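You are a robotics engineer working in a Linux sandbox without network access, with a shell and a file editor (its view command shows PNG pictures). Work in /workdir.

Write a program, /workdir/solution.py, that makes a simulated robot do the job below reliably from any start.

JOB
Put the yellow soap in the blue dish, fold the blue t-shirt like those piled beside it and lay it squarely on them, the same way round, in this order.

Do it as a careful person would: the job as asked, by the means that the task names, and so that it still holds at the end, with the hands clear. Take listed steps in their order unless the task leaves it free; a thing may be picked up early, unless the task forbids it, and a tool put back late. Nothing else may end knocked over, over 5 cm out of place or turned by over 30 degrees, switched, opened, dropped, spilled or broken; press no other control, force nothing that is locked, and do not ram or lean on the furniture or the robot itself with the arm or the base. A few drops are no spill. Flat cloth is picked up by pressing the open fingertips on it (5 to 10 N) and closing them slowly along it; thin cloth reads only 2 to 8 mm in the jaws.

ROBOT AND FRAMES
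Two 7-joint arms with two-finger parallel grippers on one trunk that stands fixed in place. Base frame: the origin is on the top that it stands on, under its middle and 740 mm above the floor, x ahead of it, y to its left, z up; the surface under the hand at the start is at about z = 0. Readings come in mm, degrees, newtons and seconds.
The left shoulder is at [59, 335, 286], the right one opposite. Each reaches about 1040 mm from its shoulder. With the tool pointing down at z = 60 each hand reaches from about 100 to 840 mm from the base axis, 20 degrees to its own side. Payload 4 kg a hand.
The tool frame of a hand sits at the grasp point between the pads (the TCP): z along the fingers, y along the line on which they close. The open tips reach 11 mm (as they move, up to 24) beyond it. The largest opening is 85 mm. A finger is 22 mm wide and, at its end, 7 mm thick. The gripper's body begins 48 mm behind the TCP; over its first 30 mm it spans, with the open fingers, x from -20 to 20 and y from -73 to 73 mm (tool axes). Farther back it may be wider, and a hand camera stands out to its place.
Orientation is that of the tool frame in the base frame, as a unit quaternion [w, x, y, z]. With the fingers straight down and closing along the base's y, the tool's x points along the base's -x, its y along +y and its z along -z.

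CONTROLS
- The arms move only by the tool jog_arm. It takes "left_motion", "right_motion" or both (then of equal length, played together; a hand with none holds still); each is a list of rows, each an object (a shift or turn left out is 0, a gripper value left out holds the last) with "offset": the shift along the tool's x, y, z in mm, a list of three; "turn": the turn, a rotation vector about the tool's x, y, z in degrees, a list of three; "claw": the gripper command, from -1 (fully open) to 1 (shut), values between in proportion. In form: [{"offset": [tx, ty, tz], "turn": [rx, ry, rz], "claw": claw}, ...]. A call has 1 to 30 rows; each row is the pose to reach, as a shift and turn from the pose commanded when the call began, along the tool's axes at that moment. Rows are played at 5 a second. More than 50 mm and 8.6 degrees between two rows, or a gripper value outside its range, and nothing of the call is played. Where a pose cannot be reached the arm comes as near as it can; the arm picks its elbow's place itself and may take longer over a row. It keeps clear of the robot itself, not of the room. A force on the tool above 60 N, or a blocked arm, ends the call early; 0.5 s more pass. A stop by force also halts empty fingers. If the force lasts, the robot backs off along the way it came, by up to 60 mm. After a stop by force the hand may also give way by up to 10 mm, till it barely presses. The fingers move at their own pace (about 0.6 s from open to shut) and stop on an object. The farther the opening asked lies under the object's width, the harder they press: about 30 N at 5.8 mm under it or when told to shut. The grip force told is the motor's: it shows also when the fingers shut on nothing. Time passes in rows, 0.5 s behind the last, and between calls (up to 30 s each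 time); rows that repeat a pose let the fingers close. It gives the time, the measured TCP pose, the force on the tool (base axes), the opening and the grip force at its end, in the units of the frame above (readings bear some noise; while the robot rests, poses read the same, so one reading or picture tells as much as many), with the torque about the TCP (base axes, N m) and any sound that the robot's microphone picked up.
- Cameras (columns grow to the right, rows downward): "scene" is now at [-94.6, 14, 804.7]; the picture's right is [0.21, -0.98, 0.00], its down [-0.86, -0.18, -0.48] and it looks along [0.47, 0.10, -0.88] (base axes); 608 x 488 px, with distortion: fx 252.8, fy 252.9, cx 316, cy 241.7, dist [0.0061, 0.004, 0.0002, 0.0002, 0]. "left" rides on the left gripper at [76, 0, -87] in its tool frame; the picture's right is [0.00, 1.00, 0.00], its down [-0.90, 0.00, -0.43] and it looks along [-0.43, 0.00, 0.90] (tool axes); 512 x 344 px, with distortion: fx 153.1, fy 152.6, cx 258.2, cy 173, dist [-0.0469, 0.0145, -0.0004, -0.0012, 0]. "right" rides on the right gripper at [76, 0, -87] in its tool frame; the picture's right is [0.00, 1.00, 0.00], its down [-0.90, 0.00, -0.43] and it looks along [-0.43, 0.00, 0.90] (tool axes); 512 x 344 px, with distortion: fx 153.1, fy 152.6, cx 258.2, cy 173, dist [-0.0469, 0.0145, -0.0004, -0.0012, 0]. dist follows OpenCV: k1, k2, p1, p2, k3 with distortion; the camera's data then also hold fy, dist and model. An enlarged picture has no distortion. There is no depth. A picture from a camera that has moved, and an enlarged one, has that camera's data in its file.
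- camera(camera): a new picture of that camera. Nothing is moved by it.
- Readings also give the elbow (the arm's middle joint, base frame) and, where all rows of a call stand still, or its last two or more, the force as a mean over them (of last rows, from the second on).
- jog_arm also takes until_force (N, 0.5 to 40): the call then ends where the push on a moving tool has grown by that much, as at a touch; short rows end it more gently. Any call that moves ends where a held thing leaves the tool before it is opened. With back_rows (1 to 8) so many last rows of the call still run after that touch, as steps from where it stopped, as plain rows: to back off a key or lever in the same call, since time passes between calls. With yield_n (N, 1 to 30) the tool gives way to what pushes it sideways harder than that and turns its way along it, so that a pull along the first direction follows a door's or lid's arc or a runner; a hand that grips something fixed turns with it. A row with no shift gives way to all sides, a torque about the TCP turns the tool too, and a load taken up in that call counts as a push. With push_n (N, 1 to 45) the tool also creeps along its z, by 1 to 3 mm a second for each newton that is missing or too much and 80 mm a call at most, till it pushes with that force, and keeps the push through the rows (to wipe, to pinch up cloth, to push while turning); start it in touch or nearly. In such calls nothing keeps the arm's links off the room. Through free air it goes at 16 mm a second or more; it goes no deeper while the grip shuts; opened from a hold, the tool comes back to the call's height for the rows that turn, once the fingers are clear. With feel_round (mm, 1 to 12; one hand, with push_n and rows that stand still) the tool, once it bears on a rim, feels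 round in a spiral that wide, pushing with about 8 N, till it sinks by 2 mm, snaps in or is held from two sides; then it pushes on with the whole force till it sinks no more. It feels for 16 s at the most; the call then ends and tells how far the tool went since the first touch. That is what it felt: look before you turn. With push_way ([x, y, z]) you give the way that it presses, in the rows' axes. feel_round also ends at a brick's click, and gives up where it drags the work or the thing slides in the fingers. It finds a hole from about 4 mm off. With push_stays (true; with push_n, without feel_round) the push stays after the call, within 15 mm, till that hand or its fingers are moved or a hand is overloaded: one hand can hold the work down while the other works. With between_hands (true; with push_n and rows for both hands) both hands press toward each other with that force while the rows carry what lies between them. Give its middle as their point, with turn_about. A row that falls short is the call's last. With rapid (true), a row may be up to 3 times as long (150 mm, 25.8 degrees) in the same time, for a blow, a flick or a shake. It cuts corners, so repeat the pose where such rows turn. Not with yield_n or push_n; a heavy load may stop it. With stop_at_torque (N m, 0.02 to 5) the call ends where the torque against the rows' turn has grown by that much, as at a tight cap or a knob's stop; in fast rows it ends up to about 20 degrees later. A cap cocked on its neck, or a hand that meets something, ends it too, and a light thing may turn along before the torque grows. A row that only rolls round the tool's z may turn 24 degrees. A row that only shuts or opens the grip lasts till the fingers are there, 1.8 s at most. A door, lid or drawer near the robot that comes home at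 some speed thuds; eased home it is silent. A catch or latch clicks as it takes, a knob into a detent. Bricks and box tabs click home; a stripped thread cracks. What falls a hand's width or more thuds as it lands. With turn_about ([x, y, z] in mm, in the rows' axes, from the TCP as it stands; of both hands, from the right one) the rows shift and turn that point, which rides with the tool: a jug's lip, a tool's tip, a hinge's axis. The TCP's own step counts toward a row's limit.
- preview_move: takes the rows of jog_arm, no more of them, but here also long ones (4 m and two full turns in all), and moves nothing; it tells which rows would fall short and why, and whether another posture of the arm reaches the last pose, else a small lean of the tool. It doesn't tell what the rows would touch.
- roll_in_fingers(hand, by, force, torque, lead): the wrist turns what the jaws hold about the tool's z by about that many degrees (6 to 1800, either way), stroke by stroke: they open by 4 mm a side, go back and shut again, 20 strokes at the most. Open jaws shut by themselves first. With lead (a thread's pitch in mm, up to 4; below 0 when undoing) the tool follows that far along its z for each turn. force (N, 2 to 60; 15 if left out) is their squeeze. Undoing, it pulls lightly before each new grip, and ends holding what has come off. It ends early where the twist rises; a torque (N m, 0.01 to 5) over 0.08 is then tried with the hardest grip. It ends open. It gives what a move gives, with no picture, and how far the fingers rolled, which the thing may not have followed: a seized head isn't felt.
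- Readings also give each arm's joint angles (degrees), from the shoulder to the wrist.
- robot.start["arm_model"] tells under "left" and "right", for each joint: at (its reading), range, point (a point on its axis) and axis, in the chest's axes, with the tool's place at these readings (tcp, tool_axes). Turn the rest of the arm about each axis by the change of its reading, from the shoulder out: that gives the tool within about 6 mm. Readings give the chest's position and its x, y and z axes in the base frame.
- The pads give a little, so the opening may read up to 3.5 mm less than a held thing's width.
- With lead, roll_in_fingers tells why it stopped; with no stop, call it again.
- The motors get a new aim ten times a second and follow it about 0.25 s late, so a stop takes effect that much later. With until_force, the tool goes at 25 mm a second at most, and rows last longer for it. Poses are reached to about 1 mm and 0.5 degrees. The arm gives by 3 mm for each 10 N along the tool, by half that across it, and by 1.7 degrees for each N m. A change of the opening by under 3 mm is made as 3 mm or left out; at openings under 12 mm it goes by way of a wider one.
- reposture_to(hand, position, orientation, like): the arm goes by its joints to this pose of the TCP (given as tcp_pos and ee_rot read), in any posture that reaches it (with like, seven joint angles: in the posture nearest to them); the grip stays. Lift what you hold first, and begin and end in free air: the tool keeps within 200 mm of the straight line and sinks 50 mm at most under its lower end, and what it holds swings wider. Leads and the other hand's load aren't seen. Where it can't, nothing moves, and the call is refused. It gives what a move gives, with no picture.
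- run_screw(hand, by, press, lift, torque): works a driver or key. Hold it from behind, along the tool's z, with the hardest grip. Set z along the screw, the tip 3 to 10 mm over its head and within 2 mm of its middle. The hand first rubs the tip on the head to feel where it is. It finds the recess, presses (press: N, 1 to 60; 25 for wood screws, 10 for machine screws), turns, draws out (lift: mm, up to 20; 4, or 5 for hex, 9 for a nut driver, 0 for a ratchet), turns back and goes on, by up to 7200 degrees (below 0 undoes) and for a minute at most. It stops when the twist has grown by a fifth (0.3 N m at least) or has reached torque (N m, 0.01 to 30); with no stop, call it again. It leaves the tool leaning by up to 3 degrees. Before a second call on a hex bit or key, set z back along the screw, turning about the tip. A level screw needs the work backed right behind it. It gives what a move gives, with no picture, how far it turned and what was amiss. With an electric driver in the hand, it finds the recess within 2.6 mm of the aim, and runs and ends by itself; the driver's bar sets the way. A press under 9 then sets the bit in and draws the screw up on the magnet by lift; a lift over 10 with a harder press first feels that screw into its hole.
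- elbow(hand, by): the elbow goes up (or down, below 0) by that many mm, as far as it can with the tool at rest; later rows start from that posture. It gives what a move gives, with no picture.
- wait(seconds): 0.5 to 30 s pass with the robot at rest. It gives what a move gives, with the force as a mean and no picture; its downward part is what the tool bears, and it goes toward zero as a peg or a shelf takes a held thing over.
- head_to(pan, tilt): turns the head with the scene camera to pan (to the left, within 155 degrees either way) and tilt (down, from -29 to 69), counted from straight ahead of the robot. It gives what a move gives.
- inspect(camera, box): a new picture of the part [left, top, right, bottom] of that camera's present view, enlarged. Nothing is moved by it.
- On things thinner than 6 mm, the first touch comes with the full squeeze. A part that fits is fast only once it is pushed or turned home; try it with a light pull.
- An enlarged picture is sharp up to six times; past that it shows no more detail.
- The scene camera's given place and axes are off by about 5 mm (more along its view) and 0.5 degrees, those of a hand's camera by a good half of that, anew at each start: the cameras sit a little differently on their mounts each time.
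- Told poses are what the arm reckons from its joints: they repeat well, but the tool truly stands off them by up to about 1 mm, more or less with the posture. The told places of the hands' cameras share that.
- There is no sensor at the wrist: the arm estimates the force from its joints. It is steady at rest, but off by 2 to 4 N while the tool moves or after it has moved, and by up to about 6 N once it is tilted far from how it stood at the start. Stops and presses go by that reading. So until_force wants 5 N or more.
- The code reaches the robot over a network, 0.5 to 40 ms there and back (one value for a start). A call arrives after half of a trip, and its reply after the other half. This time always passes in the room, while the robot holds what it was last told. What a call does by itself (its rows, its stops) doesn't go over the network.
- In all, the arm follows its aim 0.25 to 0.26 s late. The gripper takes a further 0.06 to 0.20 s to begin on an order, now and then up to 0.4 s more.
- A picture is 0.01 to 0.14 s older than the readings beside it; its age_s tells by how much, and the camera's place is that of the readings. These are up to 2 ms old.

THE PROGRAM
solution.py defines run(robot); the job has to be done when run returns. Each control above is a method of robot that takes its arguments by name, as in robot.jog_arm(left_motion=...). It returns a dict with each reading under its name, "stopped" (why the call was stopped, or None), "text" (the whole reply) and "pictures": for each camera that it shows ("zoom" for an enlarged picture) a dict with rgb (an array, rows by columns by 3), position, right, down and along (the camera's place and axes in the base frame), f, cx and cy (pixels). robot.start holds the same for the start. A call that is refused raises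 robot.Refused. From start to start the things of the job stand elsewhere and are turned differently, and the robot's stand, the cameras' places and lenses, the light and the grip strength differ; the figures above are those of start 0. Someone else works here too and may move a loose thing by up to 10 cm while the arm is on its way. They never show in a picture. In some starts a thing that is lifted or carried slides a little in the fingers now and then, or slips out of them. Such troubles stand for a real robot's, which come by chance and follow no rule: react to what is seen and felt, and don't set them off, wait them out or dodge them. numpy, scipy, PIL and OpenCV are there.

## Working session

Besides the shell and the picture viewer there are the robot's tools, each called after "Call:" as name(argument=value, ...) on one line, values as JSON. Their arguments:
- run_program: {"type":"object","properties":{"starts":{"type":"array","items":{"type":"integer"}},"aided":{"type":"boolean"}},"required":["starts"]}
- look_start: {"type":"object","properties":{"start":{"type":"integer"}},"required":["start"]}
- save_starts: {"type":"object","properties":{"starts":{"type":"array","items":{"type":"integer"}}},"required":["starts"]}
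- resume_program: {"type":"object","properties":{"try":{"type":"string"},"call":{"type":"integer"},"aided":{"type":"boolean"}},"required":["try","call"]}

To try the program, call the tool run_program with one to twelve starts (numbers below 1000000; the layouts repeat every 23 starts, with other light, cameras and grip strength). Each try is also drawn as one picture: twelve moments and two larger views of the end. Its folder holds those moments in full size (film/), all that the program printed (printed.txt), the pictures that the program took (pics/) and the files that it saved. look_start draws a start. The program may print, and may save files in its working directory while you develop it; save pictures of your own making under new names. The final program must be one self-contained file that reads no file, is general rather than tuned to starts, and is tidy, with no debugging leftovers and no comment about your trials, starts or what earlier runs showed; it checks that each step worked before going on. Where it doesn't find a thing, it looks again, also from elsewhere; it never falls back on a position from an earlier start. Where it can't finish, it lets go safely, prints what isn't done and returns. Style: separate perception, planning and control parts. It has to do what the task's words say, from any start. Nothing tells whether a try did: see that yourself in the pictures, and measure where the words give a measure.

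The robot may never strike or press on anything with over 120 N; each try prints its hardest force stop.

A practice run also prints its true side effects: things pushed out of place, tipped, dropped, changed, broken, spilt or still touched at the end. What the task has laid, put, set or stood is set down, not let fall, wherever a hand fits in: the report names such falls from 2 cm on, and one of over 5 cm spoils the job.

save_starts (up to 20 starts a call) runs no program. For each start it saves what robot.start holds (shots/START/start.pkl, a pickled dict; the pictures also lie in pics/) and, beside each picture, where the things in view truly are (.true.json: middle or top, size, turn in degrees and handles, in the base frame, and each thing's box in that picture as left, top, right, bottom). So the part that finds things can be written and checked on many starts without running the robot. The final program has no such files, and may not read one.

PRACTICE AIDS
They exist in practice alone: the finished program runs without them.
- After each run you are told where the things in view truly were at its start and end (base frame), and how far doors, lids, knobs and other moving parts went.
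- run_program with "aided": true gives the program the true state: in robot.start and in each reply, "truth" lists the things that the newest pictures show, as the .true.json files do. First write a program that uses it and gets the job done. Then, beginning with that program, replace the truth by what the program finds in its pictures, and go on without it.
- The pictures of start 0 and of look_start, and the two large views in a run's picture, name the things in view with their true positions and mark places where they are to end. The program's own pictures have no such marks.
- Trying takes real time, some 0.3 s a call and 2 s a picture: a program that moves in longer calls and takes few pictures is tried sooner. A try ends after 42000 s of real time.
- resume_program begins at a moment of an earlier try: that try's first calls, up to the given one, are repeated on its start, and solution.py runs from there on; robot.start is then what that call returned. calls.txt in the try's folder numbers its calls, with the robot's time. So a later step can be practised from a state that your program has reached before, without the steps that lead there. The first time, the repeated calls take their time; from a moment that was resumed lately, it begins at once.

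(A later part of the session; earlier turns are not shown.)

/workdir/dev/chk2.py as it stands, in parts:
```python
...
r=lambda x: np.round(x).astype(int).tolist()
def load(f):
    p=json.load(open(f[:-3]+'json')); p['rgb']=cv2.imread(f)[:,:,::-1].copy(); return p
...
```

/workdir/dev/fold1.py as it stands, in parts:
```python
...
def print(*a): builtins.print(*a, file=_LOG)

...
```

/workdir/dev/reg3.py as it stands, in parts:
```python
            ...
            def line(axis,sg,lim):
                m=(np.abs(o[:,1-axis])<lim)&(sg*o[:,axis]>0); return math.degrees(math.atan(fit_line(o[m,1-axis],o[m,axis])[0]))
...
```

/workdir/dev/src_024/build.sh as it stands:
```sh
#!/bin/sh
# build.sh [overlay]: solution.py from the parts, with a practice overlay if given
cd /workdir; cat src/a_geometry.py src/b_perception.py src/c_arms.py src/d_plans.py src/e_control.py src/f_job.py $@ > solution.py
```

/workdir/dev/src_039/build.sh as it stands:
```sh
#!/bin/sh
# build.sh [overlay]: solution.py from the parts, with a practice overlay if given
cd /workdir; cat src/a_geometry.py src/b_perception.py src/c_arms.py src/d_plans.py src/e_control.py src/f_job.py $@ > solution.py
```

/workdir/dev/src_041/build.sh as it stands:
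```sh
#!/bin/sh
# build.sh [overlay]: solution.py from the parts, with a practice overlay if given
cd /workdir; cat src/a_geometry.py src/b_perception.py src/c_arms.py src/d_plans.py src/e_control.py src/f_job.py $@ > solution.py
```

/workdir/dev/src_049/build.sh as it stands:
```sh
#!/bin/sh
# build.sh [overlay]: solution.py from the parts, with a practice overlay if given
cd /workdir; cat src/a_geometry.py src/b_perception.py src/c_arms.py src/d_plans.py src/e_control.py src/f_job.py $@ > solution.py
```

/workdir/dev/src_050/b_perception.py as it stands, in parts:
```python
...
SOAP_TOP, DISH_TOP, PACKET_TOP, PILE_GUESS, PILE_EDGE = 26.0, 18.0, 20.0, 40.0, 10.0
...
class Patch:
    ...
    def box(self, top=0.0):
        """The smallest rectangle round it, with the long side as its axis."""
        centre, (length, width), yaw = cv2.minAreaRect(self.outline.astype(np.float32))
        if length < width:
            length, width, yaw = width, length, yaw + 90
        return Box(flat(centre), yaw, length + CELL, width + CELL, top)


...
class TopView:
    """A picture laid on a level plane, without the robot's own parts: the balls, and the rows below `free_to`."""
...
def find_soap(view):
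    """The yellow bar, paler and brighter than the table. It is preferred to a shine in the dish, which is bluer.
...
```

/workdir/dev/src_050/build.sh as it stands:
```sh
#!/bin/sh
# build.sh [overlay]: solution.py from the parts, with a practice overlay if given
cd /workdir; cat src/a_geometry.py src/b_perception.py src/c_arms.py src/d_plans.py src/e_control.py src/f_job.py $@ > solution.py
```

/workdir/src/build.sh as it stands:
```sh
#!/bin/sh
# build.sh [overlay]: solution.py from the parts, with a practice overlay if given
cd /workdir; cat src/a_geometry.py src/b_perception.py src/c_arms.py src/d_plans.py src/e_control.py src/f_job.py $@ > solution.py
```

View /workdir/dev/m.png

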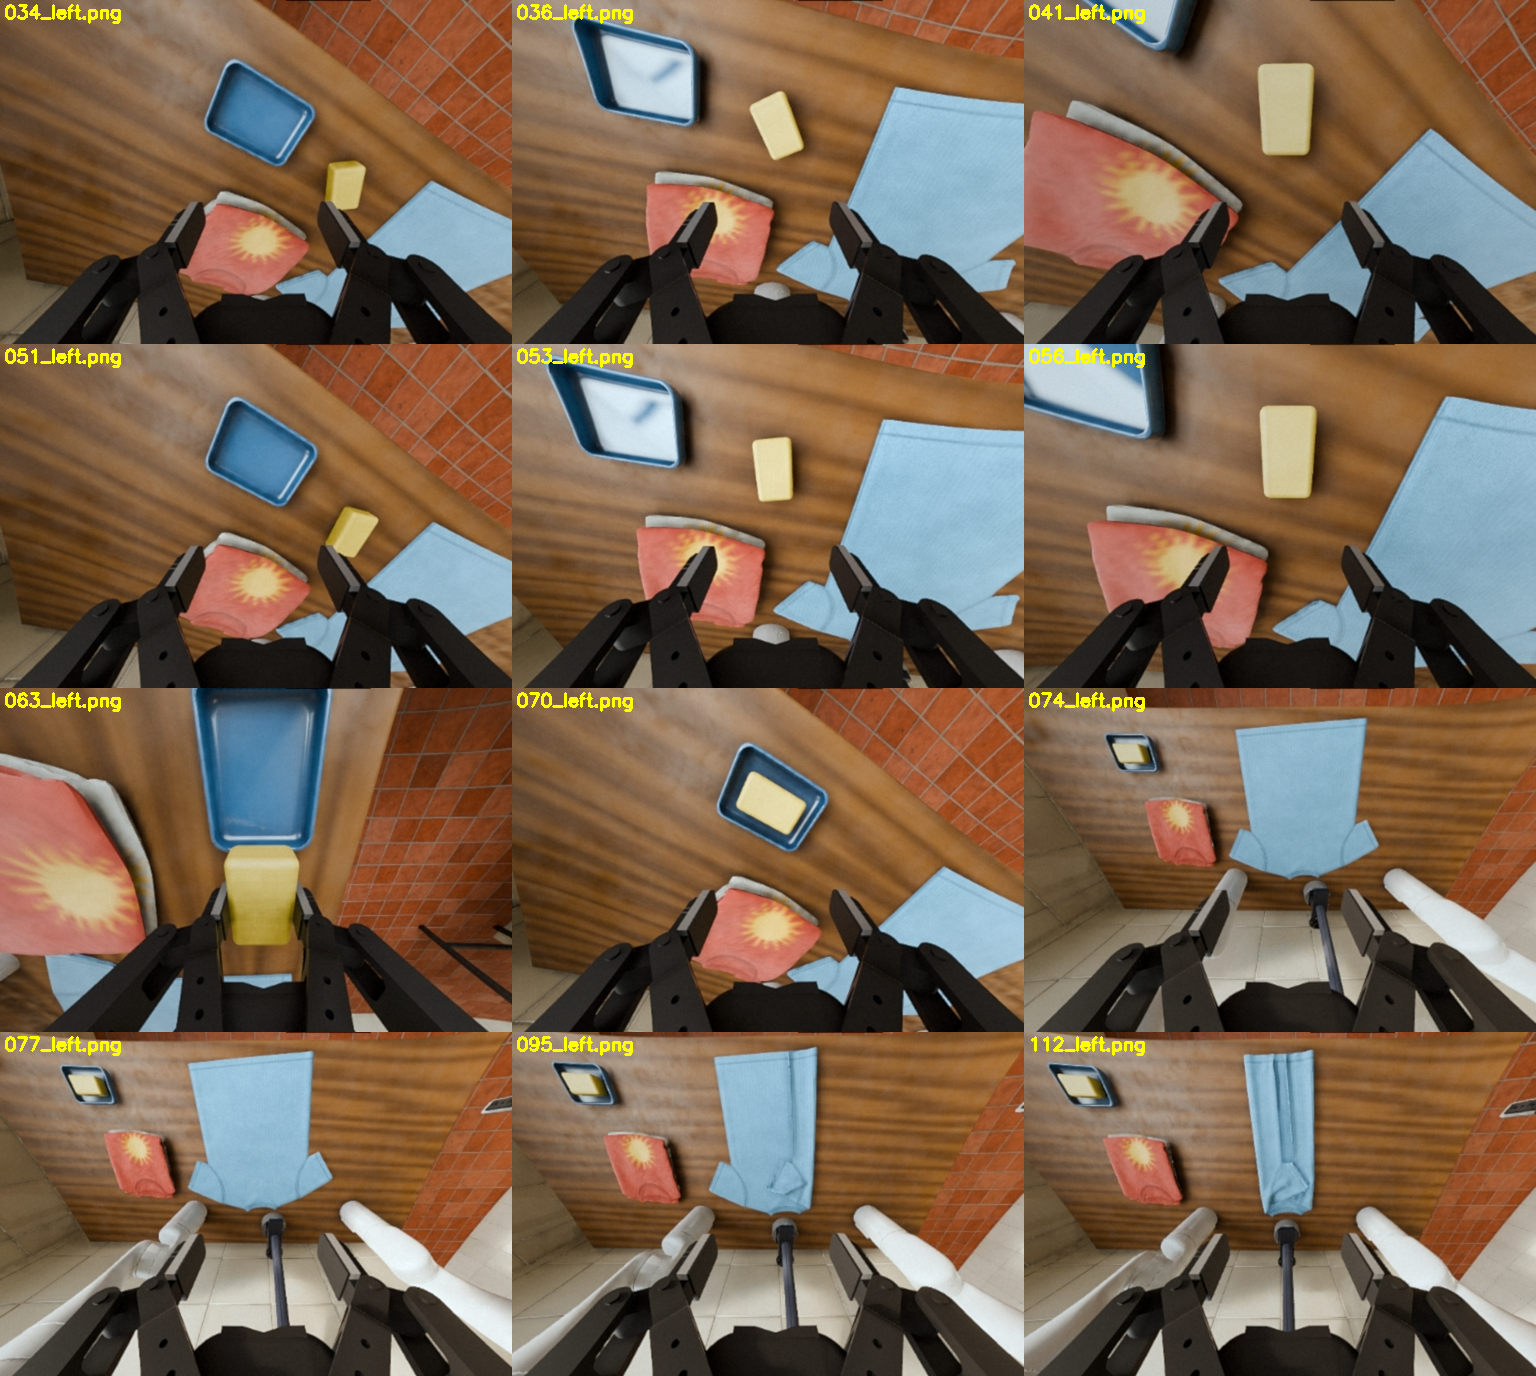

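```bash
cd /workdir && for r in 052_start275 051_start260 051_start261 051_start269 052_start274; do echo "== $r"; sed -n 22,62p runs/$r/calls.txt | awk '{printf "%s:%s:%s ", $1,$2,substr($4,1,3)}'; echo; ls runs/$r/pics/*.png | xargs -n1 basename | tr '\n' ' '; echo; done; python - <<'EOF'
import sys; sys.path.insert(0,'/workdir/dev')
from chk2 import *
rows=[]
for run in ('052_start275','051_start260','051_start261','051_start269'):
    fs=[f for f in sorted(glob.glob(f'/workdir/runs/{run}/pics/*left.png')) if '/000_' not in f][5:12]; ims=[]
    for f in fs:
        s=find_soap(TopView(load(f),[],SOAP_TOP)); print(run,f[-12:],s and (r(s.box.origin[:2]),round(s.box.yaw%180)))
        im=cv2.resize(cv2.imread(f),(256,172)); cv2.putText(im,run[-3:]+' '+f[-12:-9],(4,14),0,.5,(0,255,255),1); ims.append(im)
    rows.append(np.hstack(ims))
cv2.imwrite('/workdir/dev/m.png',np.vstack(rows))
EOF
```

```text
== 052_start275
22:74.7:jog 23:82.9:rep 24:82.9:cam 25:85.1:jog 26:85.1:cam 27:87.4:jog 28:88.3:rep 29:89.2:jog 30:89.2:cam 31:90.4:jog 32:93.1:jog 33:95.0:jog 34:96.2:jog 35:97.7:jog 36:98.8:jog 37:101.6:jog 38:101.6:cam 39:104.1:jog 40:104.1:cam 41:105.5:jog 42:106.5:jog 43:106.5:cam 44:107.7:jog 45:110.4:jog 46:111.7:jog 47:114.8:jog 48:114.8:cam 49:116.5:jog 50:119.3:jog 51:120.5:jog 52:121.4:jog 53:124.8:jog 54:124.8:cam 55:129.2:jog 56:130.9:rep 57:130.9:cam 58:133.3:rep 59:135.0:jog 60:135.0:cam 61:139.7:jog 62:142.3:rep 
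000_left.png 000_right.png 000_scene.png 009_left.png 013_left.png 024_left.png 030_left.png 034_left.png 036_left.png 041_left.png 051_left.png 053_left.png 056_left.png 063_left.png 070_left.png 074_left.png 077_left.png 095_left.png 112_left.png 119_scene.png 122_scene.png 130_left.png 146_left.png 149_left.png 168_left.png 
== 051_start260
22:75.0:jog 23:83.1:rep 24:83.1:cam 25:85.7:jog 26:85.7:cam 27:87.1:jog 28:88.0:jog 29:88.0:cam 30:89.2:jog 31:91.9:jog 32:93.4:jog 33:95.0:jog 34:96.1:jog 35:98.6:jog 36:98.6:cam 37:101.0:jog 38:101.0:cam 39:102.4:jog 40:103.3:jog 41:103.3:cam 42:104.5:jog 43:107.3:jog 44:109.1:jog 45:112.8:jog 46:112.8:cam 47:114.4:jog 48:117.2:jog 49:118.3:jog 50:119.3:jog 51:122.9:jog 52:122.9:cam 53:127.0:jog 54:127.8:rep 55:127.8:cam 56:129.8:rep 57:131.7:jog 58:131.7:cam 59:137.5:jog 60:141.1:rep 61:146.9:jog 62:148.3:rep 
000_left.png 000_right.png 000_scene.png 009_left.png 013_left.png 024_left.png 030_left.png 034_left.png 036_left.png 039_left.png 048_left.png 051_left.png 054_left.png 060_left.png 068_left.png 071_left.png 075_left.png 093_left.png 108_left.png 115_scene.png 118_scene.png 127_left.png 142_left.png 146_left.png 165_left.png 
== 051_start261
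22:73.8:jog 23:75.3:rep 24:75.3:cam 25:78.1:jog 26:78.2:cam 27:80.4:jog 28:81.2:rep 29:82.1:jog 30:82.1:cam 31:83.3:jog 32:86.0:jog 33:87.8:jog 34:90.7:jog 35:92.2:jog 36:93.1:jog 37:96.7:jog 38:96.7:cam 39:98.6:jog 40:98.6:cam 41:102.3:jog 42:103.7:rep 43:104.6:jog 44:104.6:cam 45:105.7:jog 46:108.4:jog 47:110.2:jog 48:111.5:jog 49:111.5:cam 50:113.2:jog 51:116.1:jog 52:117.2:jog 53:118.3:jog 54:121.8:jog 55:123.4:rep 56:123.4:cam 57:127.8:jog 58:129.6:rep 59:129.7:cam 60:134.2:jog 61:136.8:rep 62:140.5:jog 
000_left.png 000_right.png 000_scene.png 009_left.png 013_left.png 024_left.png 029_left.png 033_left.png 035_left.png 040_left.png 050_left.png 053_left.png 058_left.png 064_left.png 073_left.png 076_left.png 094_left.png 112_left.png 119_scene.png 122_scene.png 130_left.png 146_left.png 149_left.png 169_left.png 
== 051_start269
22:74.0:jog 23:82.0:rep 24:82.0:cam 25:84.3:jog 26:84.4:cam 27:86.2:jog 28:87.2:jog 29:87.2:cam 30:88.3:jog 31:90.5:jog 32:92.1:jog 33:94.4:jog 34:95.3:jog 35:97.5:jog 36:97.5:cam 37:99.7:jog 38:99.7:cam 39:101.6:jog 40:102.5:jog 41:102.5:cam 42:103.7:jog 43:106.4:jog 44:108.2:jog 45:111.8:jog 46:111.8:cam 47:113.4:jog 48:116.4:jog 49:117.7:jog 50:118.8:jog 51:122.2:jog 52:122.2:cam 53:126.5:jog 54:128.6:rep 55:128.6:cam 56:133.3:jog 57:135.8:rep 58:139.6:jog 59:141.6:rep 60:143.2:jog 61:146.2:jog 62:147.3:jog 
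000_left.png 000_right.png 000_scene.png 009_left.png 013_left.png 024_left.png 030_left.png 034_left.png 036_left.png 040_left.png 048_left.png 051_left.png 054_left.png 060_left.png 068_left.png 071_left.png 090_left.png 107_left.png 114_scene.png 117_scene.png 125_left.png 141_left.png 144_left.png 163_left.png 
== 052_start274
22:76.3:jog 23:84.4:rep 24:84.4:cam 25:86.6:jog 26:86.7:cam 27:88.5:jog 28:89.4:jog 29:89.5:cam 30:90.7:jog 31:93.4:jog 32:95.2:jog 33:98.7:jog 34:98.7:cam 35:100.4:jog 36:103.5:jog 37:104.6:jog 38:105.5:jog 39:108.9:jog 40:109.0:cam 41:113.3:jog 42:115.2:rep 43:115.3:cam 44:119.5:jog 45:122.1:rep 46:125.8:jog 47:127.7:rep 48:129.3:jog 49:132.2:jog 50:133.3:jog 51:136.2:jog 52:138.9:jog 53:143.8:jog 54:147.2:rep 55:150.1:jog 56:151.0:rep 57:151.1:cam 58:156.2:jog 59:159.3:rep 60:165.2:jog 61:166.7:rep 62:168.2:jog 
000_left.png 000_right.png 000_scene.png 009_left.png 013_left.png 024_left.png 030_left.png 034_left.png 036_left.png 040_left.png 046_left.png 054_left.png 058_left.png 076_left.png 094_left.png 102_scene.png 105_scene.png 114_left.png 129_left.png 133_left.png 153_left.png 
052_start275 036_left.png ([470, 405], 35)
052_start275 041_left.png ([471, 407], 35)
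052_start275 051_left.png ([484, 396], 107)
052_start275 053_left.png ([466, 392], 14)
052_start275 056_left.png ([466, 392], 14)
052_start275 063_left.png ([495, 499], 0)
052_start275 070_left.png ([492, 569], 90)
051_start260 036_left.png ([417, 297], 173)
051_start260 039_left.png ([416, 298], 173)
051_start260 048_left.png ([483, 319], 173)
051_start260 051_left.png ([484, 320], 172)
051_start260 054_left.png ([485, 319], 173)
051_start260 060_left.png ([488, 395], 0)
051_start260 068_left.png ([492, 470], 90)
051_start261 035_left.png ([453, 336], 28)
051_start261 040_left.png ([453, 338], 28)
051_start261 050_left.png ([490, 469], 90)
051_start261 053_left.png ([490, 469], 90)
051_start261 058_left.png ([488, 472], 90)
051_start261 064_left.png ([495, 494], 0)
051_start261 073_left.png ([495, 569], 90)
051_start269 036_left.png ([480, 394], 177)
051_start269 040_left.png ([480, 394], 176)
051_start269 048_left.png ([496, 430], 0)
051_start269 051_left.png ([496, 426], 0)
051_start269 054_left.png ([496, 426], 0)
051_start269 060_left.png ([502, 499], 0)
051_start269 068_left.png ([497, 569], 88)
```

View /workdir/dev/m.png

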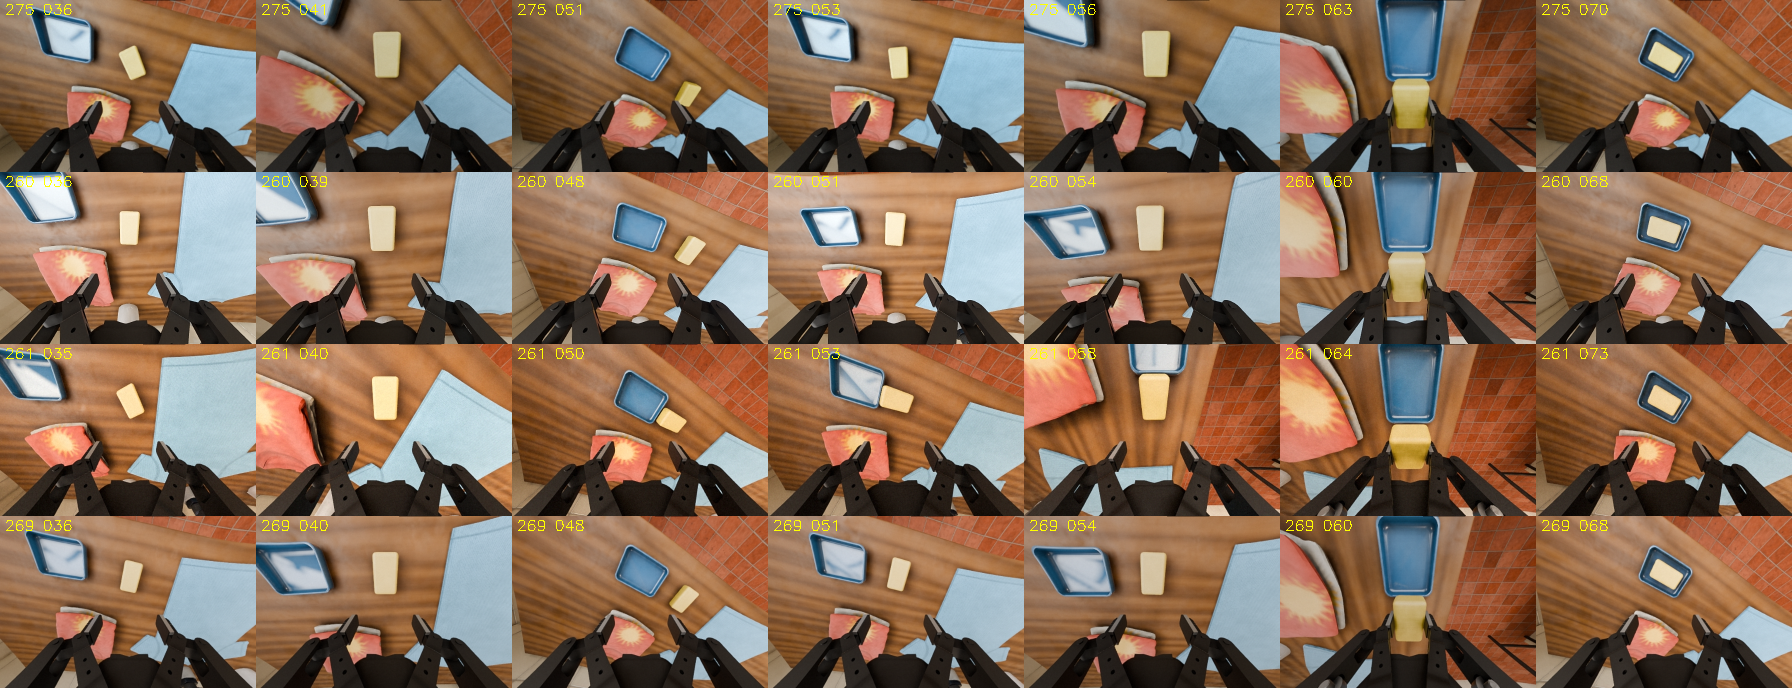

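```bash
cd /workdir
cat > dev/o_text.py <<'EOF'


def run(robot):
    print('stopped:', robot.start['stopped'], '| opening', robot.start['left_grip_width'], '| tcp', robot.start['left_tcp_pos'])
    print([line for line in robot.start['text'].splitlines() if 'sound' in line.lower() or 'heard' in line.lower()])
EOF
src/build.sh dev/o_text.py
```

```text
(no output)
```

Call:
resume_program(try="052_start275", call=34)

```text
start 275: the program ran to its end; ended at 96 s after 0 calls; force stops 0; side effects: none; picture: runs/053_start275/film.png
truly, at the start (base frame, mm): yellow soap middle [470.0, 406.0, 15.0], turned 125.0 degrees; stain soap dish top [495.0, 570.0, 4.0], turned 90.0 degrees; blue t-shirt middle [301.0, 69.0, 2.0], its own corners (two of the hem, then the upper outer ends) [[547.0, 270.0, 2.0], [573.0, -94.0, 3.0], [194.0, -213.0, 3.0], [155.0, 334.0, 3.0]], the middle of its top edge [78.0, 54.0, 2.0], 100% lying open; blue dish middle [495.0, 570.0, 11.0], turned 90.0 degrees; folded red t-shirt middle [249.0, 484.0, 31.0], turned 87.0 degrees; folded white t-shirt middle [251.0, 495.0, 10.0], turned 84.0 degrees
truly, at the end (base frame, mm): yellow soap middle [466.0, 393.0, 15.0], turned 104.0 degrees; stain soap dish top [495.0, 570.0, 4.0], turned 90.0 degrees; blue t-shirt middle [301.0, 69.0, 2.0], its own corners (two of the hem, then the upper outer ends) [[547.0, 270.0, 2.0], [573.0, -94.0, 3.0], [194.0, -213.0, 3.0], [155.0, 334.0, 3.0]], the middle of its top edge [78.0, 54.0, 2.0], 100% lying open; blue dish middle [495.0, 570.0, 11.0], turned 90.0 degrees; folded red t-shirt middle [249.0, 484.0, 31.0], turned 87.0 degrees; folded white t-shirt middle [251.0, 495.0, 10.0], turned 84.0 degrees
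stopped: stopped in row 5 (left hand): the held thing left the tool; the commanded pose is now the measured one | opening 7.3 | tcp [474.5, 430.5, 72.7]
[]
```

Call:
resume_program(try="051_start261", call=34)

```text
start 261: the program ran to its end; ended at 91 s after 0 calls; force stops 0; side effects: stain soap is still touched; picture: runs/054_start261/film.png
truly, at the start (base frame, mm): yellow soap middle [451.0, 337.0, 15.0], turned 118.0 degrees; stain soap dish top [495.0, 570.0, 4.0], turned 90.0 degrees; blue t-shirt middle [301.0, 69.0, 2.0], its own corners (two of the hem, then the upper outer ends) [[547.0, 269.0, 2.0], [573.0, -94.0, 3.0], [193.0, -213.0, 3.0], [155.0, 334.0, 3.0]], the middle of its top edge [78.0, 54.0, 2.0], 100% lying open; blue dish middle [495.0, 570.0, 11.0], turned 90.0 degrees; folded red t-shirt middle [261.0, 531.0, 31.0], turned 104.0 degrees; folded white t-shirt middle [259.0, 533.0, 10.0], turned 101.0 degrees
truly, at the end (base frame, mm): yellow soap middle [492.0, 472.0, 26.0], turned 175.0 degrees; stain soap dish top [495.0, 570.0, 4.0], turned 90.0 degrees; blue t-shirt middle [301.0, 69.0, 2.0], its own corners (two of the hem, then the upper outer ends) [[547.0, 269.0, 2.0], [573.0, -94.0, 3.0], [193.0, -213.0, 3.0], [155.0, 334.0, 3.0]], the middle of its top edge [78.0, 54.0, 2.0], 100% lying open; blue dish middle [495.0, 570.0, 11.0], turned 90.0 degrees; folded red t-shirt middle [261.0, 531.0, 31.0], turned 104.0 degrees; folded white t-shirt middle [259.0, 533.0, 10.0], turned 101.0 degrees
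stopped: stopped in row 11 (left hand): the held thing left the tool; the commanded pose is now the measured one | opening 32.8 | tcp [493.8, 487.6, 73.0]
[]
```

Call:
resume_program(try="051_start260", call=32)

```text
start 260: the program ran to its end; ended at 93 s after 0 calls; force stops 0; side effects: none; picture: runs/055_start260/film.png
truly, at the start (base frame, mm): yellow soap middle [416.0, 295.0, 15.0], turned 83.0 degrees; stain soap dish top [495.0, 470.0, 4.0], turned 90.0 degrees; blue t-shirt middle [301.0, -31.0, 2.0], its own corners (two of the hem, then the upper outer ends) [[547.0, 170.0, 2.0], [573.0, -194.0, 3.0], [194.0, -313.0, 3.0], [155.0, 234.0, 3.0]], the middle of its top edge [78.0, -46.0, 2.0], 100% lying open; blue dish middle [495.0, 470.0, 11.0], turned 90.0 degrees; folded red t-shirt middle [263.0, 469.0, 31.0], turned 83.0 degrees; folded white t-shirt middle [266.0, 483.0, 10.0], turned 81.0 degrees
truly, at the end (base frame, mm): yellow soap middle [484.0, 317.0, 15.0], turned 83.0 degrees; stain soap dish top [495.0, 470.0, 4.0], turned 90.0 degrees; blue t-shirt middle [301.0, -31.0, 2.0], its own corners (two of the hem, then the upper outer ends) [[547.0, 170.0, 2.0], [573.0, -194.0, 3.0], [194.0, -313.0, 3.0], [155.0, 234.0, 3.0]], the middle of its top edge [78.0, -46.0, 2.0], 100% lying open; blue dish middle [495.0, 470.0, 11.0], turned 90.0 degrees; folded red t-shirt middle [263.0, 469.0, 31.0], turned 83.0 degrees; folded white t-shirt middle [266.0, 483.0, 10.0], turned 81.0 degrees
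stopped: None | opening 0.0 | tcp [416.4, 292.2, 26.5]
[]
```

Call:
resume_program(try="051_start269", call=32)

```text
start 269: the program ran to its end; ended at 92 s after 0 calls; force stops 0; side effects: stain soap is still touched; picture: runs/056_start269/film.png
truly, at the start (base frame, mm): yellow soap middle [478.0, 393.0, 15.0], turned 86.0 degrees; stain soap dish top [495.0, 570.0, 4.0], turned 90.0 degrees; blue t-shirt middle [301.0, 69.0, 2.0], its own corners (two of the hem, then the upper outer ends) [[547.0, 269.0, 2.0], [573.0, -94.0, 3.0], [193.0, -213.0, 3.0], [155.0, 334.0, 3.0]], the middle of its top edge [78.0, 54.0, 2.0], 100% lying open; blue dish middle [495.0, 570.0, 11.0], turned 90.0 degrees; folded red t-shirt middle [227.0, 518.0, 31.0], turned 84.0 degrees; folded white t-shirt middle [230.0, 531.0, 10.0], turned 81.0 degrees
truly, at the end (base frame, mm): yellow soap middle [492.0, 414.0, 15.0], turned 89.0 degrees; stain soap dish top [495.0, 570.0, 4.0], turned 90.0 degrees; blue t-shirt middle [301.0, 69.0, 2.0], its own corners (two of the hem, then the upper outer ends) [[547.0, 269.0, 2.0], [573.0, -94.0, 3.0], [193.0, -213.0, 3.0], [155.0, 334.0, 3.0]], the middle of its top edge [78.0, 54.0, 2.0], 100% lying open; blue dish middle [495.0, 570.0, 11.0], turned 90.0 degrees; folded white t-shirt middle [230.0, 531.0, 10.0], turned 81.0 degrees; folded red t-shirt middle [227.0, 518.0, 31.0], turned 84.0 degrees
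stopped: None | opening 0.0 | tcp [480.9, 391.5, 53.1]
[]
```

```bash
cd /workdir && src/build.sh && md5sum solution.py dev/solution_050.py runs/052_start282/solution.py && python -m py_compile solution.py
```

```text
583ab2320d1371628ebe86b524aad88e  solution.py
583ab2320d1371628ebe86b524aad88e  dev/solution_050.py
583ab2320d1371628ebe86b524aad88e  runs/052_start282/solution.py
```

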